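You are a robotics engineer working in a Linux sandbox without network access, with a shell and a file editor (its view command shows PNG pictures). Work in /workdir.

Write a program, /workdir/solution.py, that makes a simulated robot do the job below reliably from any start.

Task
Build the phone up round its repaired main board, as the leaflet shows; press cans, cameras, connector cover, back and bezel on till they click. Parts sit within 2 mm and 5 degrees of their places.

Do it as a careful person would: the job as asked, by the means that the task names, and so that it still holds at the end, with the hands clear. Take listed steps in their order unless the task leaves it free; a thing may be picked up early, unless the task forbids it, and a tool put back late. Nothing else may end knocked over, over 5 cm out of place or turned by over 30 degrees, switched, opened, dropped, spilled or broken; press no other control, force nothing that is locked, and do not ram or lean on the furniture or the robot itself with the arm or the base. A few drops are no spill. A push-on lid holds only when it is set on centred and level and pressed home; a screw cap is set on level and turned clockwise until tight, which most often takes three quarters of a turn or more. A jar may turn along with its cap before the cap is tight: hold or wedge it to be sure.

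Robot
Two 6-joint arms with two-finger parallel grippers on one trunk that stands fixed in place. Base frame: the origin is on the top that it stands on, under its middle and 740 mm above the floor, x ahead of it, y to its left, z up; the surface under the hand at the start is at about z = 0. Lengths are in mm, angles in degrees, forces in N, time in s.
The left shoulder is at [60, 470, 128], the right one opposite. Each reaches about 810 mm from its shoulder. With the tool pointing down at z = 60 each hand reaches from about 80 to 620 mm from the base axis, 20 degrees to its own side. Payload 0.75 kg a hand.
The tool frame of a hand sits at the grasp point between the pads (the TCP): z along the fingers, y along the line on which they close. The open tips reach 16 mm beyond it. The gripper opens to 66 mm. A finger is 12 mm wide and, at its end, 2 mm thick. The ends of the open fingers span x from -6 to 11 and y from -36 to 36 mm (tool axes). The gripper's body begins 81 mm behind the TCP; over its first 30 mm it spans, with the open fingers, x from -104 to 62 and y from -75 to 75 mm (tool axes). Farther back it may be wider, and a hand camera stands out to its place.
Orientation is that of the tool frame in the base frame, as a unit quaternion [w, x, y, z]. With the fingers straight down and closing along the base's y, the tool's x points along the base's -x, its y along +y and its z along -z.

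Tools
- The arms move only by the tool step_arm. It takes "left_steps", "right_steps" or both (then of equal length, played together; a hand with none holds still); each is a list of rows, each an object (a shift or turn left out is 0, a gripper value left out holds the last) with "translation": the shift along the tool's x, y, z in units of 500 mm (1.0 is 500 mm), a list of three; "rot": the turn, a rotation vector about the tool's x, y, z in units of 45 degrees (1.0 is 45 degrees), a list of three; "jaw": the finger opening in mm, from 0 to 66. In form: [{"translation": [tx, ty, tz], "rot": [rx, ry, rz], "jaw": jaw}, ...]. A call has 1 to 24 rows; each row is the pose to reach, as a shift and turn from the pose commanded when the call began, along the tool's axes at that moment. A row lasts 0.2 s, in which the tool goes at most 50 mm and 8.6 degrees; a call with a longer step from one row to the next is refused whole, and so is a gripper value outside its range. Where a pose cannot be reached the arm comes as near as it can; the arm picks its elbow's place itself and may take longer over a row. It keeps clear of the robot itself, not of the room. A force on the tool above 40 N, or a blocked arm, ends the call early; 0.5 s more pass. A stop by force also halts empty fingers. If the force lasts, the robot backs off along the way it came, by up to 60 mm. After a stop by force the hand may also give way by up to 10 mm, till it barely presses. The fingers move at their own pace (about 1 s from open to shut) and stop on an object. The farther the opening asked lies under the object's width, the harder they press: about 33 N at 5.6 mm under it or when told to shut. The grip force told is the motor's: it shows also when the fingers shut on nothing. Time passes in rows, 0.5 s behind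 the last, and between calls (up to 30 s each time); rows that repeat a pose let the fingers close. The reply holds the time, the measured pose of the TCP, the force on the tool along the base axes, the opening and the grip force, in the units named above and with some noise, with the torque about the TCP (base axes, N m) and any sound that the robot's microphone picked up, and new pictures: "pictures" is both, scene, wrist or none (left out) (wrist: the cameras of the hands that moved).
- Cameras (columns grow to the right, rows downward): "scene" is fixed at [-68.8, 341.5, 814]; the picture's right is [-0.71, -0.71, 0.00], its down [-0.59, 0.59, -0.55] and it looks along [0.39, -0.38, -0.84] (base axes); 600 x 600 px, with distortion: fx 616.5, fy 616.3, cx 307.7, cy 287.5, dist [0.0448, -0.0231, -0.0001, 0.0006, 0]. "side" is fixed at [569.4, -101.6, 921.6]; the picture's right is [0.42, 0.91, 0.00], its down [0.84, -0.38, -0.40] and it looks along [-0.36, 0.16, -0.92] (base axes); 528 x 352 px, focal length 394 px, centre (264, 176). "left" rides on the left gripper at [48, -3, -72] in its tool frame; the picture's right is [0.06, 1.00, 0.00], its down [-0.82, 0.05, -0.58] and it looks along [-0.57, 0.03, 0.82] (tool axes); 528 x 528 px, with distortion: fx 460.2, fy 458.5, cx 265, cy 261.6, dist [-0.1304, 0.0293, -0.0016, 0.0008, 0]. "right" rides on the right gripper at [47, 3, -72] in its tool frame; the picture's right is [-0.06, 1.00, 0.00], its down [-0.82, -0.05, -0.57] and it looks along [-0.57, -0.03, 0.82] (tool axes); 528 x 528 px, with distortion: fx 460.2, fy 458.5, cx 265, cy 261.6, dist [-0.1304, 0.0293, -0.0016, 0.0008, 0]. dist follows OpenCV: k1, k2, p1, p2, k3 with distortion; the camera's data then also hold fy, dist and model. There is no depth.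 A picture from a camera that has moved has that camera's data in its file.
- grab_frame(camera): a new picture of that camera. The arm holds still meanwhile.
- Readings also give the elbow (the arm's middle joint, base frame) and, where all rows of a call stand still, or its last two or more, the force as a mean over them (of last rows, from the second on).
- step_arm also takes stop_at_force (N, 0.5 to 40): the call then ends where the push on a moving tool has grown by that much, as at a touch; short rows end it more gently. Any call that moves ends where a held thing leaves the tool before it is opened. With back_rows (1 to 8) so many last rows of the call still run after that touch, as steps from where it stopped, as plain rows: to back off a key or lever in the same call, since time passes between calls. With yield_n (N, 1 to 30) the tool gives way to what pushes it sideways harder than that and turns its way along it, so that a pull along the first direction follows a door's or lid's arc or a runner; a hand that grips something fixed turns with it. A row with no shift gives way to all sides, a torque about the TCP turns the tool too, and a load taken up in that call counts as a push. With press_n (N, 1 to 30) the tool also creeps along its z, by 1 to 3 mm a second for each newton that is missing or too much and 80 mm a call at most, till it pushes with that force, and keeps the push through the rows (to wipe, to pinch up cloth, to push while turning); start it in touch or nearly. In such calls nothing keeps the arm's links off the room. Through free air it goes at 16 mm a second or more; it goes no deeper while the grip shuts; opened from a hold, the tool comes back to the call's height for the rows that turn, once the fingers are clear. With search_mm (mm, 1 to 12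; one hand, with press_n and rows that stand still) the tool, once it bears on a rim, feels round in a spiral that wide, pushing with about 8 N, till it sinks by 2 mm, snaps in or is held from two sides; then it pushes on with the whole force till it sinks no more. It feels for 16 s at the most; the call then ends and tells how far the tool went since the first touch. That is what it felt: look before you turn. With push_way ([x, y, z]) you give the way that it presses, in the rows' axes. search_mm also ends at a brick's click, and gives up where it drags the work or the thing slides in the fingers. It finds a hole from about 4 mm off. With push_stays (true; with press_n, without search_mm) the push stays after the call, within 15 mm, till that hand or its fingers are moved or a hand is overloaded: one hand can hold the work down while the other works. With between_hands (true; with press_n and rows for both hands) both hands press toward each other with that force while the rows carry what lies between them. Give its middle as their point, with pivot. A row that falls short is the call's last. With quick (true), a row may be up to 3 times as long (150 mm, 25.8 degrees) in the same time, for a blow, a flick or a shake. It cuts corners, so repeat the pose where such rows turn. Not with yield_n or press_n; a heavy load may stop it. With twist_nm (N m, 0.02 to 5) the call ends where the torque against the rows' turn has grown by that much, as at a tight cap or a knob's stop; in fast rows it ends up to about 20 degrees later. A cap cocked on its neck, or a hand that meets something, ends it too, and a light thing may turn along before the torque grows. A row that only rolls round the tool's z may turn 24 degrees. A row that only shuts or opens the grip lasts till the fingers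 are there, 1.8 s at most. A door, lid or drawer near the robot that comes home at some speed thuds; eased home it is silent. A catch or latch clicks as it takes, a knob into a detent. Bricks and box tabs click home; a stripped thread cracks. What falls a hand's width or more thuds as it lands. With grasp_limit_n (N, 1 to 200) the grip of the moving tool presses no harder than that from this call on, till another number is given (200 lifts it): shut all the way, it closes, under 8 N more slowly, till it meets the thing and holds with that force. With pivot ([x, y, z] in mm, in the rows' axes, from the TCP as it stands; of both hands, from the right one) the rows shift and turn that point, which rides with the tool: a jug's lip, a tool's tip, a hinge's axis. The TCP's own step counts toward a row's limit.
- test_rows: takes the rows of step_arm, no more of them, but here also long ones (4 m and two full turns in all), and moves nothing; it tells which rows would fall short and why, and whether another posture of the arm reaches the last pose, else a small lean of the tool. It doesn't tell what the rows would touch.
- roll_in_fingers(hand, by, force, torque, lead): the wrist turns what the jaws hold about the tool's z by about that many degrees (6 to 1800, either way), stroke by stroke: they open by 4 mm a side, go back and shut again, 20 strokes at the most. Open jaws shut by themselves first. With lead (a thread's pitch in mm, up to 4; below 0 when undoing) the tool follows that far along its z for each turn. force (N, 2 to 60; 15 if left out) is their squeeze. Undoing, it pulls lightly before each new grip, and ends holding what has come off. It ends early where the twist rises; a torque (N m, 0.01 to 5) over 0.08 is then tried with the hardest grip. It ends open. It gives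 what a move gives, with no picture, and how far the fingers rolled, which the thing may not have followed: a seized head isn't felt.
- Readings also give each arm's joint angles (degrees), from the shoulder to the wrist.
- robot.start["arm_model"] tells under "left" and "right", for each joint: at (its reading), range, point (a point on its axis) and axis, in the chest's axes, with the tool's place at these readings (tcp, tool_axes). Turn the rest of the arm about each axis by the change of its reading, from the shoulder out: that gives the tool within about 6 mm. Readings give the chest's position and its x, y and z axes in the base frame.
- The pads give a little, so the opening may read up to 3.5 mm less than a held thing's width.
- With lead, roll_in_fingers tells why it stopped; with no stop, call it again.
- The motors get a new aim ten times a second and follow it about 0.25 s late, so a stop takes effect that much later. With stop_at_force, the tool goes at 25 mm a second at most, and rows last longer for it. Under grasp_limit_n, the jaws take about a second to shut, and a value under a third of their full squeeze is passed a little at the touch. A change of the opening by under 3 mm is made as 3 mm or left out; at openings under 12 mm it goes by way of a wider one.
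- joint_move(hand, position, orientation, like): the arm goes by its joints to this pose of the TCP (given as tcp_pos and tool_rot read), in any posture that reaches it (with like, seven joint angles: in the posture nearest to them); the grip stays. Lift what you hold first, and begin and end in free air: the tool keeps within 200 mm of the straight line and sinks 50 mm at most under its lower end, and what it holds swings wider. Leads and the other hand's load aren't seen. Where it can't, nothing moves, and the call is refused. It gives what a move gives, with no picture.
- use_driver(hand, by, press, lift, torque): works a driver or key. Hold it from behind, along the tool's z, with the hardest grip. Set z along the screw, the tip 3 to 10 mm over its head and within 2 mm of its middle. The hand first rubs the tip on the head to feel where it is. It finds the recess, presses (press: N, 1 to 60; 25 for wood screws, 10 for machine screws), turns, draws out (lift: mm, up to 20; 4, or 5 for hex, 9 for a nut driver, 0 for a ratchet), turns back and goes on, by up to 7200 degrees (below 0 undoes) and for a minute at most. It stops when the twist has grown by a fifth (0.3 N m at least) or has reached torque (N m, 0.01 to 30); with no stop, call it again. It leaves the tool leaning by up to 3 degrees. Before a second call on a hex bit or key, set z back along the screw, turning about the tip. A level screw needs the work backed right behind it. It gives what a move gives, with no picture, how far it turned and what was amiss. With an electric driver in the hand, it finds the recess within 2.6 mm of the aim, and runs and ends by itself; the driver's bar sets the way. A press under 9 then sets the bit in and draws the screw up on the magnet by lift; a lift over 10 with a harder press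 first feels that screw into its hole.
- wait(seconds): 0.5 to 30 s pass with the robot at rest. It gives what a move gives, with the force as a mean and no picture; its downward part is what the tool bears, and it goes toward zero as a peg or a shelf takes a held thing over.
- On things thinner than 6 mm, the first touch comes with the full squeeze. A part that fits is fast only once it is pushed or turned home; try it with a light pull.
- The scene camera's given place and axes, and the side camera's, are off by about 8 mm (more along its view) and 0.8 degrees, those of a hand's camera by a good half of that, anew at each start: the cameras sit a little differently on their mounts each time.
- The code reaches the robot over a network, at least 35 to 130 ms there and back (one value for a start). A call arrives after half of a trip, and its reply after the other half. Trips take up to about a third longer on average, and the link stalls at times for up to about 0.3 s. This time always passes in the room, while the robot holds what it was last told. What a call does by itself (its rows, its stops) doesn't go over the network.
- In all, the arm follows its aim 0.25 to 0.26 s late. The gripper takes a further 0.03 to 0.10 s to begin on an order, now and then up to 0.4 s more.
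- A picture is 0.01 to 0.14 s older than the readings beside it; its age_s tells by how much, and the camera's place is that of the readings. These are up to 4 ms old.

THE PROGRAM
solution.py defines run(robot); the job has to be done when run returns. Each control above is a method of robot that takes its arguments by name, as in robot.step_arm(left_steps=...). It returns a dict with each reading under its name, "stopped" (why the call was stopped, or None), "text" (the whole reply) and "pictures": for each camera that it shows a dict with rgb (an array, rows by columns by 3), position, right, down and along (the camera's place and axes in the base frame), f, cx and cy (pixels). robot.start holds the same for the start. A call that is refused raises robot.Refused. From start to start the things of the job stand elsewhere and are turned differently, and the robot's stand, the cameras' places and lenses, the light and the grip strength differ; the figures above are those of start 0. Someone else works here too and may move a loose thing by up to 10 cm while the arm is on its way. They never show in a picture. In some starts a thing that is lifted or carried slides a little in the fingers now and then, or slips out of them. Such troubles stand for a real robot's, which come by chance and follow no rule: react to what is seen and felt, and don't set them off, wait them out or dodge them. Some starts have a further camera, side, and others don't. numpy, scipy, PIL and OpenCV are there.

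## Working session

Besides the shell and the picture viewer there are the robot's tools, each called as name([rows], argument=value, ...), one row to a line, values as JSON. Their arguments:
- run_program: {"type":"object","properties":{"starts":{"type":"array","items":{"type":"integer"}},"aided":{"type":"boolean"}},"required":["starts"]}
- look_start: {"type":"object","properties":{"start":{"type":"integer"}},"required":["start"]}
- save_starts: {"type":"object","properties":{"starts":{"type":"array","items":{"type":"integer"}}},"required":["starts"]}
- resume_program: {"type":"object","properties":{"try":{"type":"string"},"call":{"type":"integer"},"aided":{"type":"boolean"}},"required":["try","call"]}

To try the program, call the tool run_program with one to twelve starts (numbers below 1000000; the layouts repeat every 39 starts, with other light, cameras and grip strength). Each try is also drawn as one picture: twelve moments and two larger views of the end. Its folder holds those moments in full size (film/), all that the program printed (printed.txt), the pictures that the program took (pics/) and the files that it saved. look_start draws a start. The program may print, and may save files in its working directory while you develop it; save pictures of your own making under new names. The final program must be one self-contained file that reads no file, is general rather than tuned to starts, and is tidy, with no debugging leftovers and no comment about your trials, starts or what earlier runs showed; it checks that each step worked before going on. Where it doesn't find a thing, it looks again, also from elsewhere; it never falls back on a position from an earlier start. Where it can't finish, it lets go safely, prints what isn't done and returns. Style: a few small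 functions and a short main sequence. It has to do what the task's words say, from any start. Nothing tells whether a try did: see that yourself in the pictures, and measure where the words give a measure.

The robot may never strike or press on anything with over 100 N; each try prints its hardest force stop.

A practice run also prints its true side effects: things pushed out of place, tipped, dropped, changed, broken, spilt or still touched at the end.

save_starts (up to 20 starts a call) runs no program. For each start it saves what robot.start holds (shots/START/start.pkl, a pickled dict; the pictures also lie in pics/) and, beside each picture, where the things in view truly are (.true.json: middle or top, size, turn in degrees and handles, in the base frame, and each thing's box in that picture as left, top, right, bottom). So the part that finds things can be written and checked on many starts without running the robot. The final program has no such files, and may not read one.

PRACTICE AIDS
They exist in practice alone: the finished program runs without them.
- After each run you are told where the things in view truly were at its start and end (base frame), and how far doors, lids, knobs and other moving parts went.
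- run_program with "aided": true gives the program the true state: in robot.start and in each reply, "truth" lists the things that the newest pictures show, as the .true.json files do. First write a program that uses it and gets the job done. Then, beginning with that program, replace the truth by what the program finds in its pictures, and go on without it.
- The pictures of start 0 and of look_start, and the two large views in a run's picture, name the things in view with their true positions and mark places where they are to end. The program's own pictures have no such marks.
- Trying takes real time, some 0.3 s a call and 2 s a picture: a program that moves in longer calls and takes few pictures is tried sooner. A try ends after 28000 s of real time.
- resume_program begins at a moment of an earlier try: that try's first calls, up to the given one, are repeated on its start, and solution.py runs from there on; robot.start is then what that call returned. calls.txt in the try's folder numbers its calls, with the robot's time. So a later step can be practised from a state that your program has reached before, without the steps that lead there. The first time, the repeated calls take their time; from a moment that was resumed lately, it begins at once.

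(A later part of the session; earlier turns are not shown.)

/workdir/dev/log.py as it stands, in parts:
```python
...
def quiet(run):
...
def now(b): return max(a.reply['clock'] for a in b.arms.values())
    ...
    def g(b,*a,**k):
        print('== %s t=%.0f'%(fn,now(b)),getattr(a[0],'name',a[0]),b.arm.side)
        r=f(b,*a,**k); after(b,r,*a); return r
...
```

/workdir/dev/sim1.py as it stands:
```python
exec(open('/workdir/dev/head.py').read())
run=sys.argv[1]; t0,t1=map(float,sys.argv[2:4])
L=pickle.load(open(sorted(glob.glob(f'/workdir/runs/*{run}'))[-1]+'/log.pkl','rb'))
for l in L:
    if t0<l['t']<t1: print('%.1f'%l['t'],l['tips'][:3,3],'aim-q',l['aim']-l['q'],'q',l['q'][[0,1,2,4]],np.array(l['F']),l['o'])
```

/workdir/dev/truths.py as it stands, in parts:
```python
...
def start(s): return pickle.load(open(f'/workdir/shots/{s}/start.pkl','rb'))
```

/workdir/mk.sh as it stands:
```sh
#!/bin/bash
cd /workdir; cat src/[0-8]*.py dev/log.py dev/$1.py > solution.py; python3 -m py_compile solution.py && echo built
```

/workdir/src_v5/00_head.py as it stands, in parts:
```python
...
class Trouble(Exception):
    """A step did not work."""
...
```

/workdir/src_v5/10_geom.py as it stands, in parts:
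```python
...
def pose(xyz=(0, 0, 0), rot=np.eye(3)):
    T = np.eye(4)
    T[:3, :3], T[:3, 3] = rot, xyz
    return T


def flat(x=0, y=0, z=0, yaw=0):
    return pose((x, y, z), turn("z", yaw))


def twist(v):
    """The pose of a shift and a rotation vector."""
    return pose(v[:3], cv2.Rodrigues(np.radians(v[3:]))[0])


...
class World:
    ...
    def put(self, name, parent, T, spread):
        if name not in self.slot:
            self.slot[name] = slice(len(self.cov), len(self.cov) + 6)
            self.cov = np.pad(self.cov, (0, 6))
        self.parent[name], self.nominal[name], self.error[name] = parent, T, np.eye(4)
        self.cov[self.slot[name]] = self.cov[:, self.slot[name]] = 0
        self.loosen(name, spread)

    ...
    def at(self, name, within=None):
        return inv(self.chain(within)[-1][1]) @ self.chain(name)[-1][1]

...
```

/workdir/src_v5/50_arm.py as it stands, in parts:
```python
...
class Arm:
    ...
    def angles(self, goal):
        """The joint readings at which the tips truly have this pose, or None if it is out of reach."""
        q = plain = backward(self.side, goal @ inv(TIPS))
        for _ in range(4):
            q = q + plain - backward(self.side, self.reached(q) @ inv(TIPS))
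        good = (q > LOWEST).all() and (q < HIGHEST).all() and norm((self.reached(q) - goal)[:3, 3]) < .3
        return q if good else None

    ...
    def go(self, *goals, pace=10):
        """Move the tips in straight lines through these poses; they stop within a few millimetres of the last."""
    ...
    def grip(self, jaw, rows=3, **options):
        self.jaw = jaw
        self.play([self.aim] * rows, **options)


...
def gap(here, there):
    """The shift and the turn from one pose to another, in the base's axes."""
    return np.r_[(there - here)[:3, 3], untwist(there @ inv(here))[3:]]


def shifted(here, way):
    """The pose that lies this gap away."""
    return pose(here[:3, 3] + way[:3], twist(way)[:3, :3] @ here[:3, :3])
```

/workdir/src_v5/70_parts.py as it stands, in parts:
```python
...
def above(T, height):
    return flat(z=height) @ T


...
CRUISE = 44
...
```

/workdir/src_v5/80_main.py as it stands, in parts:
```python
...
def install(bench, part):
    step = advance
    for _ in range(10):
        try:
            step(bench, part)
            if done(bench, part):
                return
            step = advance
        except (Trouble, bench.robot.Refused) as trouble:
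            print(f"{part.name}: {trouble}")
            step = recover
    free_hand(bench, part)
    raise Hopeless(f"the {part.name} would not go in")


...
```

View /workdir/dev/m.png

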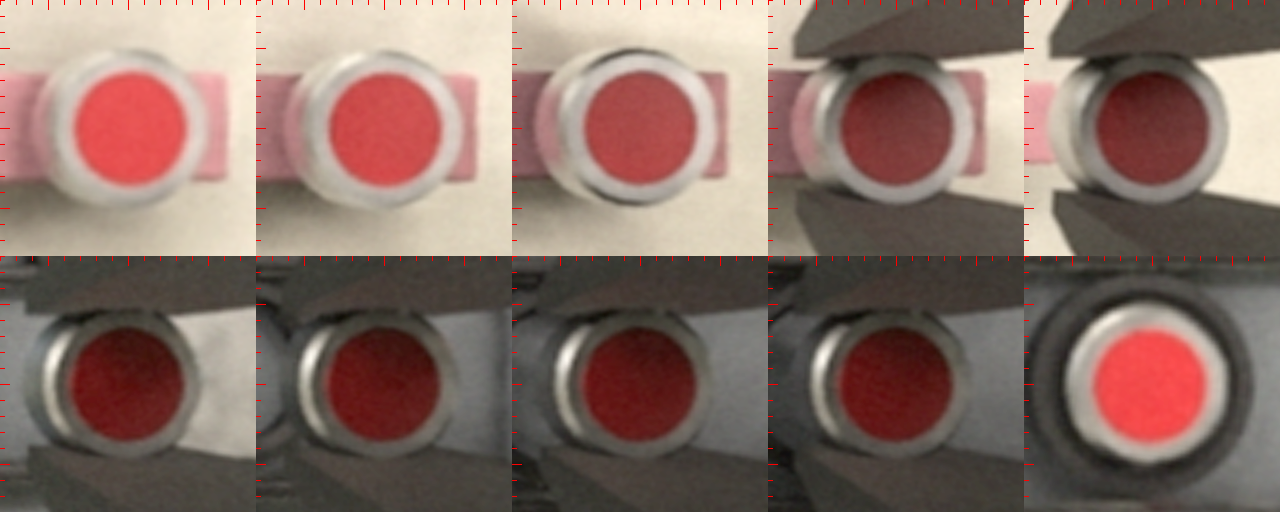

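```bash
cd /workdir; awk '{print}' runs/039_start52/calls.txt | sed -n '440,475p' | cut -c1-260; python3 dev/sim1.py 039_start52 678 726
```

```text
440 670.6 s step_arm
441 672.6 s step_arm
442 673.6 s step_arm
443 674.5 s step_arm
444 675.5 s step_arm
445 676.5 s step_arm
446 677.4 s step_arm
447 678.4 s step_arm
448 679.3 s step_arm
449 680.1 s step_arm
450 681.2 s step_arm
451 682.1 s step_arm
452 683.1 s step_arm
453 684.1 s step_arm
454 685.0 s step_arm
455 686.0 s step_arm
456 686.9 s step_arm
457 687.9 s step_arm
458 688.9 s step_arm
459 689.8 s step_arm
460 691.6 s step_arm
461 692.3 s step_arm
462 694.6 s step_arm
463 695.4 s step_arm
464 700.1 s step_arm
465 700.8 s step_arm
466 702.9 s step_arm
467 703.7 s step_arm
468 706.4 s step_arm
469 707.1 s step_arm
470 708.4 s step_arm
471 709.4 s step_arm
472 710.3 s step_arm
473 711.3 s step_arm
474 712.2 s step_arm
475 713.2 s step_arm
678.4 [169.95 145.38  13.18] aim-q [-0.07 -0.07  0.95  0.08 -0.8  -0.32] q [ 72.26   9.45 118.72  49.63] [ 0.9 -5.3  1.2] 20.4
679.3 [169.84 145.97  12.48] aim-q [ 0.11 -0.04  0.85  0.07 -0.73 -0.14] q [ 72.25   9.45 118.9   49.46] [ 3.4 -7.3  3.5] 20.4
680.1 [169.74 146.07  12.38] aim-q [-0.03  0.02  0.51  0.08 -0.45 -0.28] q [ 72.26   9.44 118.93  49.43] [ 0.5 -3.1  1.6] 20.4
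681.2 [168.7  145.24  12.3 ] aim-q [-0.09  0.26  0.6   0.08 -0.78 -0.34] q [ 72.47   9.52 118.84  49.45] [ 3.5 -3.5  2. ] 20.4
682.1 [168.7  145.44  12.2 ] aim-q [-0.42 -0.    0.51  0.09 -0.43 -0.68] q [ 72.46   9.5  118.89  49.41] [ 1.2 -5.6  0.9] 20.4
683.1 [170.35 146.34  11.99] aim-q [-0.19  0.13  0.33  0.07 -0.37 -0.45] q [ 72.15   9.47 118.98  49.35] [ 0.  -3.2  0.2] 20.4
684.1 [169.63 146.01  11.88] aim-q [ 0.09  0.3   0.11 -0.07 -0.28  0.09] q [ 72.21   9.47 119.    49.28] [1.4 0.3 0.8] 20.4
685.0 [169.53 146.01  11.98] aim-q [ 0.07  0.18 -0.   -0.07 -0.05  0.06] q [ 72.23   9.46 119.    49.3 ] [-0.5  2.5 -0.1] 20.4
686.0 [169.63 145.92  11.98] aim-q [ 0.04  0.3   0.01 -0.07 -0.17  0.04] q [ 72.22   9.48 118.98  49.31] [ 0.3  2.4 -1.7] 20.4
686.9 [168.95 145.51  12.09] aim-q [-0.04  0.19  0.   -0.06 -0.07 -0.05] q [ 72.35   9.49 118.93  49.34] [ 1.1  1.9 -0.5] 20.4
687.9 [168.95 145.51  12.09] aim-q [-0.31  0.13  0.04 -0.06 -0.03 -0.32] q [ 72.35   9.49 118.93  49.34] [-0.3 -0.3 -0.9] 20.4
688.9 [169.76 146.34  12.3 ] aim-q [-0.27  0.21 -0.07  0.08 -0.05 -0.53] q [ 72.24   9.41 119.    49.39] [-2.3  4.  -2.2] 20.4
689.8 [169.59 145.17  12.25] aim-q [-0.05  0.6   0.09  0.05 -0.34 -0.29] q [ 72.32   9.43 118.98  49.14] [0.1 3.1 3. ] 20.4
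691.6 [169.59 144.62  11.92] aim-q [-0.16  0.27  0.1  -0.04  0.12 -0.18] q [ 72.3    9.46 119.01  48.93] [-0.9  0.2 -0.1] 8.7
692.3 [169.58 144.62  11.92] aim-q [-0.16  0.27  0.1  -0.04  0.12 -0.18] q [ 72.3    9.46 119.01  48.93] [-0.9  0.1 -0.9] 8.7
694.6 [168.74 146.03  38.14] aim-q [-0.02 -0.07 -0.32 -0.08  0.17  0.01] q [ 72.34   6.35 117.25  54.02] [-1.2  1.5 -3.1] 8.7
695.4 [168.84 145.83  38.24] aim-q [-0.02 -0.09 -0.26 -0.08  0.14  0.02] q [ 72.33   6.37 117.19  54.06] [-0.6  2.1 -2.9] 8.7
700.1 [263.01 -34.17  53.72] aim-q [-0.18  0.95 -0.42  0.18  0.53 -0.15] q [68.86 41.41 57.1  77.83] [-7.3 20.6 -4. ] 8.7
700.8 [263.11 -34.26  53.82] aim-q [-0.17  0.92 -0.35  0.18  0.49 -0.14] q [68.86 41.44 57.02 77.87] [-8.  18.5 -3.3] 8.7
702.9 [263.45 -34.34  39.5 ] aim-q [-0.05  0.04  0.24  0.01  0.03 -0.34] q [68.75 42.81 57.29 76.91] [-4.3 10.4 -2.8] 8.7
703.7 [263.45 -34.44  39.6 ] aim-q [-0.06  0.02  0.3   0.01 -0.   -0.34] q [68.75 42.83 57.23 76.94] [-3.8  9.3 -2.7] 8.7
706.4 [262.86 -32.74  32.6 ] aim-q [-0.01  0.18 -0.19 -0.07  0.08 -0.26] q [68.7  42.9  58.45 75.86] [-0.8  1.4 -0.9] 8.7
707.1 [262.96 -32.74  32.6 ] aim-q [-0.    0.17 -0.17 -0.07  0.07 -0.25] q [68.69 42.91 58.44 75.87] [-0.3  1.2 -1.2] 8.7
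708.4 [263.88 -32.67  32.83] aim-q [-0.08  0.24  0.33 -0.02 -0.4  -0.33] q [68.61 42.9  58.42 75.79] [-1.4  1.9  0.6] 8.7
709.4 [262.64 -34.04  32.98] aim-q [ 0.04  0.33  0.48 -0.04 -0.39 -0.05] q [68.78 42.85 58.47 75.53] [ 1.9 -2.3  2.5] 8.7
710.3 [263.91 -33.34  32.88] aim-q [-0.12  0.29  0.61 -0.04 -0.48 -0.37] q [68.63 42.82 58.57 75.47] [ 2.2 -5.6  1.9] 8.7
711.3 [264.01 -33.84  32.08] aim-q [ 0.13  0.07  0.97 -0.04 -0.62 -0.12] q [68.64 42.98 58.42 75.46] [ 5.  -9.2  3.6] 8.7
712.2 [262.95 -31.96  30.04] aim-q [ 0.1  -0.47  0.52 -0.07  0.   -0.14] q [68.66 42.89 58.98 75.34] [  7.1 -16.4   0.8] 8.7
713.2 [263.67 -32.73  30.1 ] aim-q [ 0.06  0.73 -0.14 -0.09 -0.27 -0.18] q [68.61 42.89 58.97 75.1 ] [-2.2  4.3  1.5] 8.7
714.1 [263.47 -32.18  30.13] aim-q [ 0.18  0.2  -0.21 -0.03  0.18 -0.07] q [68.63 42.89 58.97 75.25] [-0.5  4.4 -2.6] 8.7
715.1 [263.28 -32.38  30.33] aim-q [ 0.19  0.52 -0.2  -0.03 -0.15 -0.07] q [68.66 42.9  58.9  75.31] [-1.5  5.6 -1. ] 8.7
716.1 [263.18 -33.13  30.8 ] aim-q [ 0.1   0.55 -0.07 -0.09 -0.16 -0.14] q [68.67 42.9  58.81 75.25] [-7.  16.7 -2.4] 8.7
717.0 [263.19 -33.12  31.  ] aim-q [-0.03  0.06  0.16 -0.08  0.1  -0.27] q [68.67 42.89 58.79 75.28] [-1.1 -1.6 -0.7] 8.7
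717.8 [263.18 -32.93  31.  ] aim-q [ 0.05  0.29  0.07 -0.09 -0.04 -0.19] q [68.66 42.85 58.88 75.24] [-6.3 14.4 -2.5] 8.7
719.2 [263.31 -33.    31.13] aim-q [ 0.05  0.26  0.15 -0.09 -0.1  -0.19] q [68.66 42.87 58.8  75.3 ] [-1.3  4.2 -0.6] 11.8
721.5 [262.81 -31.42  53.6 ] aim-q [ 0.02 -0.01 -0.46 -0.03  0.11  0.02] q [68.64 41.81 56.39 79.13] [-4.1 11.4 -5. ] 11.8
723.7 [263.37 -32.05  55.07] aim-q [ 0.02  0.04 -0.27  0.07  0.09 -0.01] q [68.65 41.75 56.2  79.15] [-3.1  5.9 -4.3] 65.8
724.5 [263.47 -32.15  55.27] aim-q [ 0.02  0.01 -0.19  0.06  0.03  0.  ] q [68.64 41.78 56.12 79.22] [-1.8  6.1 -3.8] 65.8
```

```bash
cd /workdir; cat > solution.py <<'E'
def run(robot):
    def tell(tag,r):
        print(tag,r['left_opening'],r['left_tcp_pos'],[(t['centre'],t['yaw'],t['tilt']) for t in r.get('truth',[]) if 'coin' in t['name']])
    def pic(tag,jaw): tell(tag,robot.step_arm(left_steps=[{"jaw":jaw}],pictures='wrist'))
    tell('start',robot.start)
    robot.step_arm(left_steps=[{"jaw":0}]*6,grasp_limit_n=10)
    pic('pinched',0); pic('pinched',0)
    robot.step_arm(left_steps=[{"translation":[0,0,-k*7/500]} for k in (1,2,3,4)])
    pic('lifted',0)
    for k in range(3):
        robot.wait(seconds=10); pic('waited',0)
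E
```

```text
(no output)
```

resume_program(try="039_start52", call=459, aided=true)

```text
start 52: the program ran to its end; ended at 730 s after 11 calls; force stops 0; side effects: ph motor is still touched; picture: runs/040_start52/film.png
truly, at the start (base frame, mm): repaired main board middle [188.0, 224.0, 16.0], turned -101.0 degrees; phone earpiece middle [290.0, 120.0, 15.0], turned -101.0 degrees; coin motor middle [173.0, 145.0, 15.0], turned -101.0 degrees; loudspeaker box middle [361.0, 196.0, 16.0], turned -101.0 degrees; small charging board middle [348.0, 127.0, 15.0], turned -101.0 degrees; flat phone battery middle [142.0, -173.0, 15.0], turned -86.0 degrees; charging coil plate middle [222.0, -168.0, 13.0], turned -86.0 degrees; sim card carrier middle [306.0, -150.0, 15.0], turned -86.0 degrees; large shield can middle [254.0, 221.0, 14.0], turned -101.0 degrees; small shield can middle [245.0, 177.0, 14.0], turned -101.0 degrees; connector cover middle [236.0, 130.0, 14.0], turned -101.0 degrees; large camera middle [308.0, 211.0, 15.0], turned -101.0 degrees; small camera middle [299.0, 167.0, 15.0], turned -101.0 degrees; teal phone back middle [198.0, -264.0, 14.0], turned -86.0 degrees; camera bezel middle [316.0, -221.0, 14.0], turned -86.0 degrees; open phone frame middle [308.0, -50.0, 27.0], turned -90.0 degrees
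truly, at the end (base frame, mm): repaired main board middle [348.0, -51.0, 28.0], turned -90.0 degrees; phone earpiece middle [290.0, 120.0, 15.0], turned -101.0 degrees; coin motor middle [174.0, 148.0, 36.0], turned -100.0 degrees; loudspeaker box middle [360.0, 196.0, 16.0], turned -101.0 degrees; small charging board middle [347.0, 127.0, 15.0], turned -101.0 degrees; flat phone battery middle [142.0, -173.0, 15.0], turned -86.0 degrees; charging coil plate middle [222.0, -168.0, 13.0], turned -86.0 degrees; sim card carrier middle [306.0, -150.0, 15.0], turned -86.0 degrees; large shield can middle [353.0, -52.0, 27.0], turned -90.0 degrees; small shield can middle [344.0, -71.0, 27.0], turned -90.0 degrees; connector cover middle [335.0, -52.0, 27.0], turned -90.0 degrees; small camera middle [340.0, -32.0, 28.0], turned -90.0 degrees; teal phone back middle [198.0, -264.0, 14.0], turned -86.0 degrees; camera bezel middle [316.0, -221.0, 14.0], turned -86.0 degrees; small parts board middle [264.0, 174.0, 7.0], turned -101.0 degrees; open phone frame middle [308.0, -50.0, 27.0], turned -90.0 degrees
start 20.4 [168.1, 135.3, 28.1] [([173.0, 145.0, 15.0], -101.0, 0)]
pinched 8.7 [168.3, 133.7, 28.1] [([174.0, 145.0, 15.0], -101.0, 1)]
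pinched 8.7 [168.3, 133.7, 28.1] [([174.0, 145.0, 15.0], -101.0, 1)]
lifted 8.7 [167.1, 139.5, 43.5] [([172.0, 151.0, 31.0], -101.0, 2)]
waited 8.7 [167.8, 137.8, 46.6] [([173.0, 149.0, 34.0], -101.0, 1)]
waited 8.7 [168.1, 137.2, 48.3] [([174.0, 149.0, 35.0], -101.0, 1)]
waited 8.7 [168.4, 137.0, 49.3] [([174.0, 148.0, 36.0], -100.0, 1)]
```

```bash
cd /workdir; grep -H "ok slid\|left the tool" runs/03[89]_start*/full.txt | grep -v '!!' | cut -c1-150; echo; grep -H "left the tool" runs/0[23][0-7]_start*/full.txt runs/02[89]_start*/full.txt | grep -v '!!' | cut -c1-130
```

```text
runs/038_start0/full.txt:  ok slid small can [-0.04 -0.   -2.03  0.04  0.51 -0.  ]
runs/038_start0/full.txt:  ok slid charging board [-0.03  0.05 -1.46 -0.27 -0.93 -0.08]
runs/038_start12/full.txt:  ok slid charging board [-0.12 -0.01 -1.62  0.23 -1.87 -0.09]
runs/038_start12/full.txt:back: stopped in row 10 (right hand): the held thing left the tool
runs/038_start12/full.txt:  ok slid bezel [-0.07  0.01 -0.81 -0.13  5.9   0.01]
runs/038_start14/full.txt:  ok slid connector cover [-0.   -0.03 -2.16  0.11  0.05  0.  ]
runs/038_start14/full.txt:coil plate: stopped in row 19 (right hand): the held thing left the tool
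runs/038_start31/full.txt:  ok slid main board [-0.04  0.03 -1.05 -0.33  2.49  0.07]
runs/038_start31/full.txt:  ok slid SIM carrier [-0.03  0.04 -2.32  0.24 -2.66 -0.28]
runs/038_start31/full.txt:SIM carrier: stopped in row 3 (right hand): the held thing left the tool
runs/038_start31/full.txt:  ok slid SIM carrier [ 0.05  0.05 -1.45  0.15 -7.74  0.11]
runs/038_start31/full.txt:  ok slid SIM carrier [ 0.01  0.1  -0.65 -0.38 -2.84 -0.15]
runs/038_start4/full.txt:  ok slid main board [-0.04 -0.02 -1.35  0.07  3.76 -0.01]
runs/038_start4/full.txt:  ok slid battery [-0.06  0.04 -4.39  0.25  1.3   0.02]
runs/038_start5/full.txt:  ok slid earpiece [ 0.   -0.02 -2.11 -0.57 -0.12  0.02]
runs/039_start45/full.txt:  ok slid large camera [-0.05 -0.   -1.46  0.09  0.34  0.01]
runs/039_start46/full.txt:  ok slid bezel [-0.02 -0.11 -2.15 -0.18  0.25  0.06]
runs/039_start49/full.txt:  ok slid main board [-0.    0.01 -1.57 -0.11  2.61 -0.07]
runs/039_start49/full.txt:  ok slid large camera [-0.06 -0.01 -2.06  0.22 -0.13 -0.05]
runs/039_start49/full.txt:  ok slid connector cover [ 0.   -0.07 -2.5   0.28  0.29 -0.03]
runs/039_start54/full.txt:coil plate: stopped in row 13 (right hand): the held thing left the tool
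runs/039_start57/full.txt:  ok slid small can [-0.03  0.02 -1.65 -0.03  0.23 -0.  ]

runs/026_start14/full.txt:TROUBLE coil plate t=893 stopped in row 12 (right hand): the held thing left the tool [354.13 -70.34  57
runs/026_start19/full.txt:TROUBLE loudspeaker t=891 stopped in row 6 (left hand): the held thing left the tool [403.93 134.69  18.
runs/026_start31/full.txt:TROUBLE small camera t=416 stopped in row 10 (left hand): the held thing left the tool [320.59  47.53  5
runs/026_start31/full.txt:TROUBLE coil plate t=869 stopped in row 8 (right hand): the held thing left the tool [ 292.9  -138.29   
runs/027_start1/full.txt:LOST large camera False 28 20 1  left the tool [363.89 123.12  44.69] [[353.0, 131.0, 7.0], 180]
runs/027_start1/full.txt:LOST small camera False 28 8 3  left the tool [357.98  66.14  48.89] [[346.0, 67.0, 2.0], 0]
runs/027_start1/full.txt:LOST battery True 10 20 0  left the tool [ 246.15 -160.84   36.09] [[239.0, -166.0, 15.0], 0]
runs/027_start1/full.txt:LOST coil plate False 10 8 0  left the tool [ 326.28 -174.81   30.18] [[324.0, -183.0, 13.0], 0]
runs/027_start14/full.txt:LOST charging board False 10 20 5  left the tool [448.06 113.74  13.94] [[450.0, 138.0, 7.0], 0]
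runs/027_start14/full.txt:LOST back False 28 20 2  left the tool [ 353.38 -149.68   48.45] [[348.0, -106.0, 19.0], 30]
runs/027_start14/full.txt:LOST bezel False 28 8 3  left the tool [ 412.69 -206.32   46.36] [[407.0, -213.0, 6.0], 0]
runs/027_start5/full.txt:LOST battery False 10 20 4  left the tool [ 167.46 -187.81   48.37] [[194.0, -133.0, 10.0], 11]
runs/033_start0/full.txt:coil plate: stopped in row 7 (right hand): the held thing left the tool
runs/034_start0/full.txt:battery: stopped in row 5 (right hand): the held thing left the tool
runs/028_start1/full.txt:TROUBLE battery t=818 stopped in row 9 (right hand): the held thing left the tool [273.26 -86.94  46.33]
runs/028_start14/full.txt:TROUBLE battery t=868 stopped in row 10 (right hand): the held thing left the tool [ 286.59 -167.28   47
runs/028_start4/full.txt:TROUBLE battery t=482 stopped in row 11 (right hand): the held thing left the tool [ 255.26 -102.96   43.
runs/029_start14/full.txt:TROUBLE large camera t=344 stopped in row 1 (left hand): the held thing left the tool [396.65 -47.38  33
runs/029_start4/full.txt:TROUBLE coil plate t=673 stopped in row 8 (right hand): the held thing left the tool [ 245.24 -180.79   3
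```

```bash
cd /workdir
cat dev/e27.py; grep -h "^confirm" runs/038_start14/full.txt runs/038_start31/full.txt runs/033_start0/full.txt runs/034_start0/full.txt; python3 - <<'E'
import sys; sys.path.insert(0,'dev')
print(open('dev/truths.py').read())
E
```

```text
PARTS=[p for p in PARTS if p.name in ('battery','coil plate','SIM carrier')]
run=quiet(run)
confirm coil plate True [349. -50.  30.] -> [348.8 -50.2  30.5] tilt 2 t=1048
confirm SIM carrier True [262. -92.  26.] -> [262.  -91.8  26.1] tilt 14 t=1182
confirm coil plate True [ 304. -164.   13.] -> [ 303.7 -163.5   12.9] tilt 0 t=987
confirm back True [362.  -3.  33.] -> [361.8  -3.4  33.7] tilt 2 t=1480
confirm back True [361.  -4.  34.] -> [361.4  -4.2  33.8] tilt 2 t=1570
confirm battery True [354.  -5.  25.] -> [354.   -4.7  25.7] tilt 1 t=122
import json,pickle,numpy as np
def truth(s):
    d={}
    for c in ('scene','side','left','right'):
        try: t=json.load(open(f'/workdir/shots/{s}/pics/000_{c}.true.json'))
        except: continue
        for x in t['things']: d.setdefault(x['name'],x)
    return d
def start(s): return pickle.load(open(f'/workdir/shots/{s}/start.pkl','rb'))
```

```bash
cd /workdir; cat > dev/e30.py <<'E'
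PARTS=[p for p in PARTS if p.name in ('battery','coil plate','SIM carrier','back','bezel')]
DROPS={'battery':1,'coil plate':3,'SIM carrier':1,'back':2,'bezel':1}
KEY={'battery':'battery','coil plate':'coil','SIM carrier':'sim card','back':'phone back','bezel':'bezel','main board':'repaired','large can':'large shield','small can':'small shield','large camera':'large camera','small camera':'small camera','connector cover':'connector cover','coin motor':'coin','earpiece':'earpiece','charging board':'charging board','loudspeaker':'loudspeaker'}
RNG=[None]
def true(b,name):
    r=b.robot.grab_frame(camera='scene')
    return [(t['centre'],t['yaw'],t['tilt']) for t in r.get('truth',[]) if KEY[name] in t['name']]
def drop(b,part):
    if DROPS.get(part.name,0)<=0: return
    DROPS[part.name]-=1; arm=b.arm; w=b.world; g=RNG[0]
    here=w.at(arm.tips); there=w.at(part.host)@pose(part.seat)@w.at(arm.tips,part.name)
    f=g.uniform(.1,.95); mid=shifted(here,gap(here,there)*f); mid[2,3]=CRUISE+g.uniform(0,6)
    tilted=mid@twist(np.r_[0,0,0,g.uniform(-12,12),g.uniform(-8,8),0])
    if arm.angles(tilted) is not None: mid=tilted
    arm.go(above(here,max(CRUISE-here[2,3],0)),mid,pace=20)
    arm.grip(arm.opening+5); arm.grip(0,6)
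    print('DROP',part.name,'%.2f t=%.0f'%(f,now(b)),true(b,part.name))
    raise Trouble('dropped')
_place,_slide=place,slide_in
def place(b,part,host,seat):
    drop(b,part); _place(b,part,host,seat)
def slide_in(b,part):
    drop(b,part); _slide(b,part)
_install=install
def install(b,part):
    try: _install(b,part); print('DONE',part.name,'t=%.0f'%now(b))
    except (Hopeless,Trouble) as e:
        print('FAILED',part.name,e,true(b,part.name))
        if part.name in ('battery','back','main board'): raise
        b.world.put(part.name,None,flat(900,900),np.zeros(6))
_inst2=install
def install(b,part):
    left=DROPS.get(part.name,0); _inst2(b,part)
_run=run
def run(robot):
    RNG[0]=np.random.default_rng(int(abs(sum(robot.start['left_tcp_pos']))*10)+int(robot.start['pictures']['scene']['rgb'].sum()))
    _run(robot)
run=quiet(run)
E
sed -i 's/for _ in range(10):\n        try/XX/' src/80_main.py; ./mk.sh e30; sed -i 's/    for _ in range(10):$/    for _ in range(16):/' solution.py; grep -n "range(16)" solution.py
```

```text
built
1358:    for _ in range(16):
```

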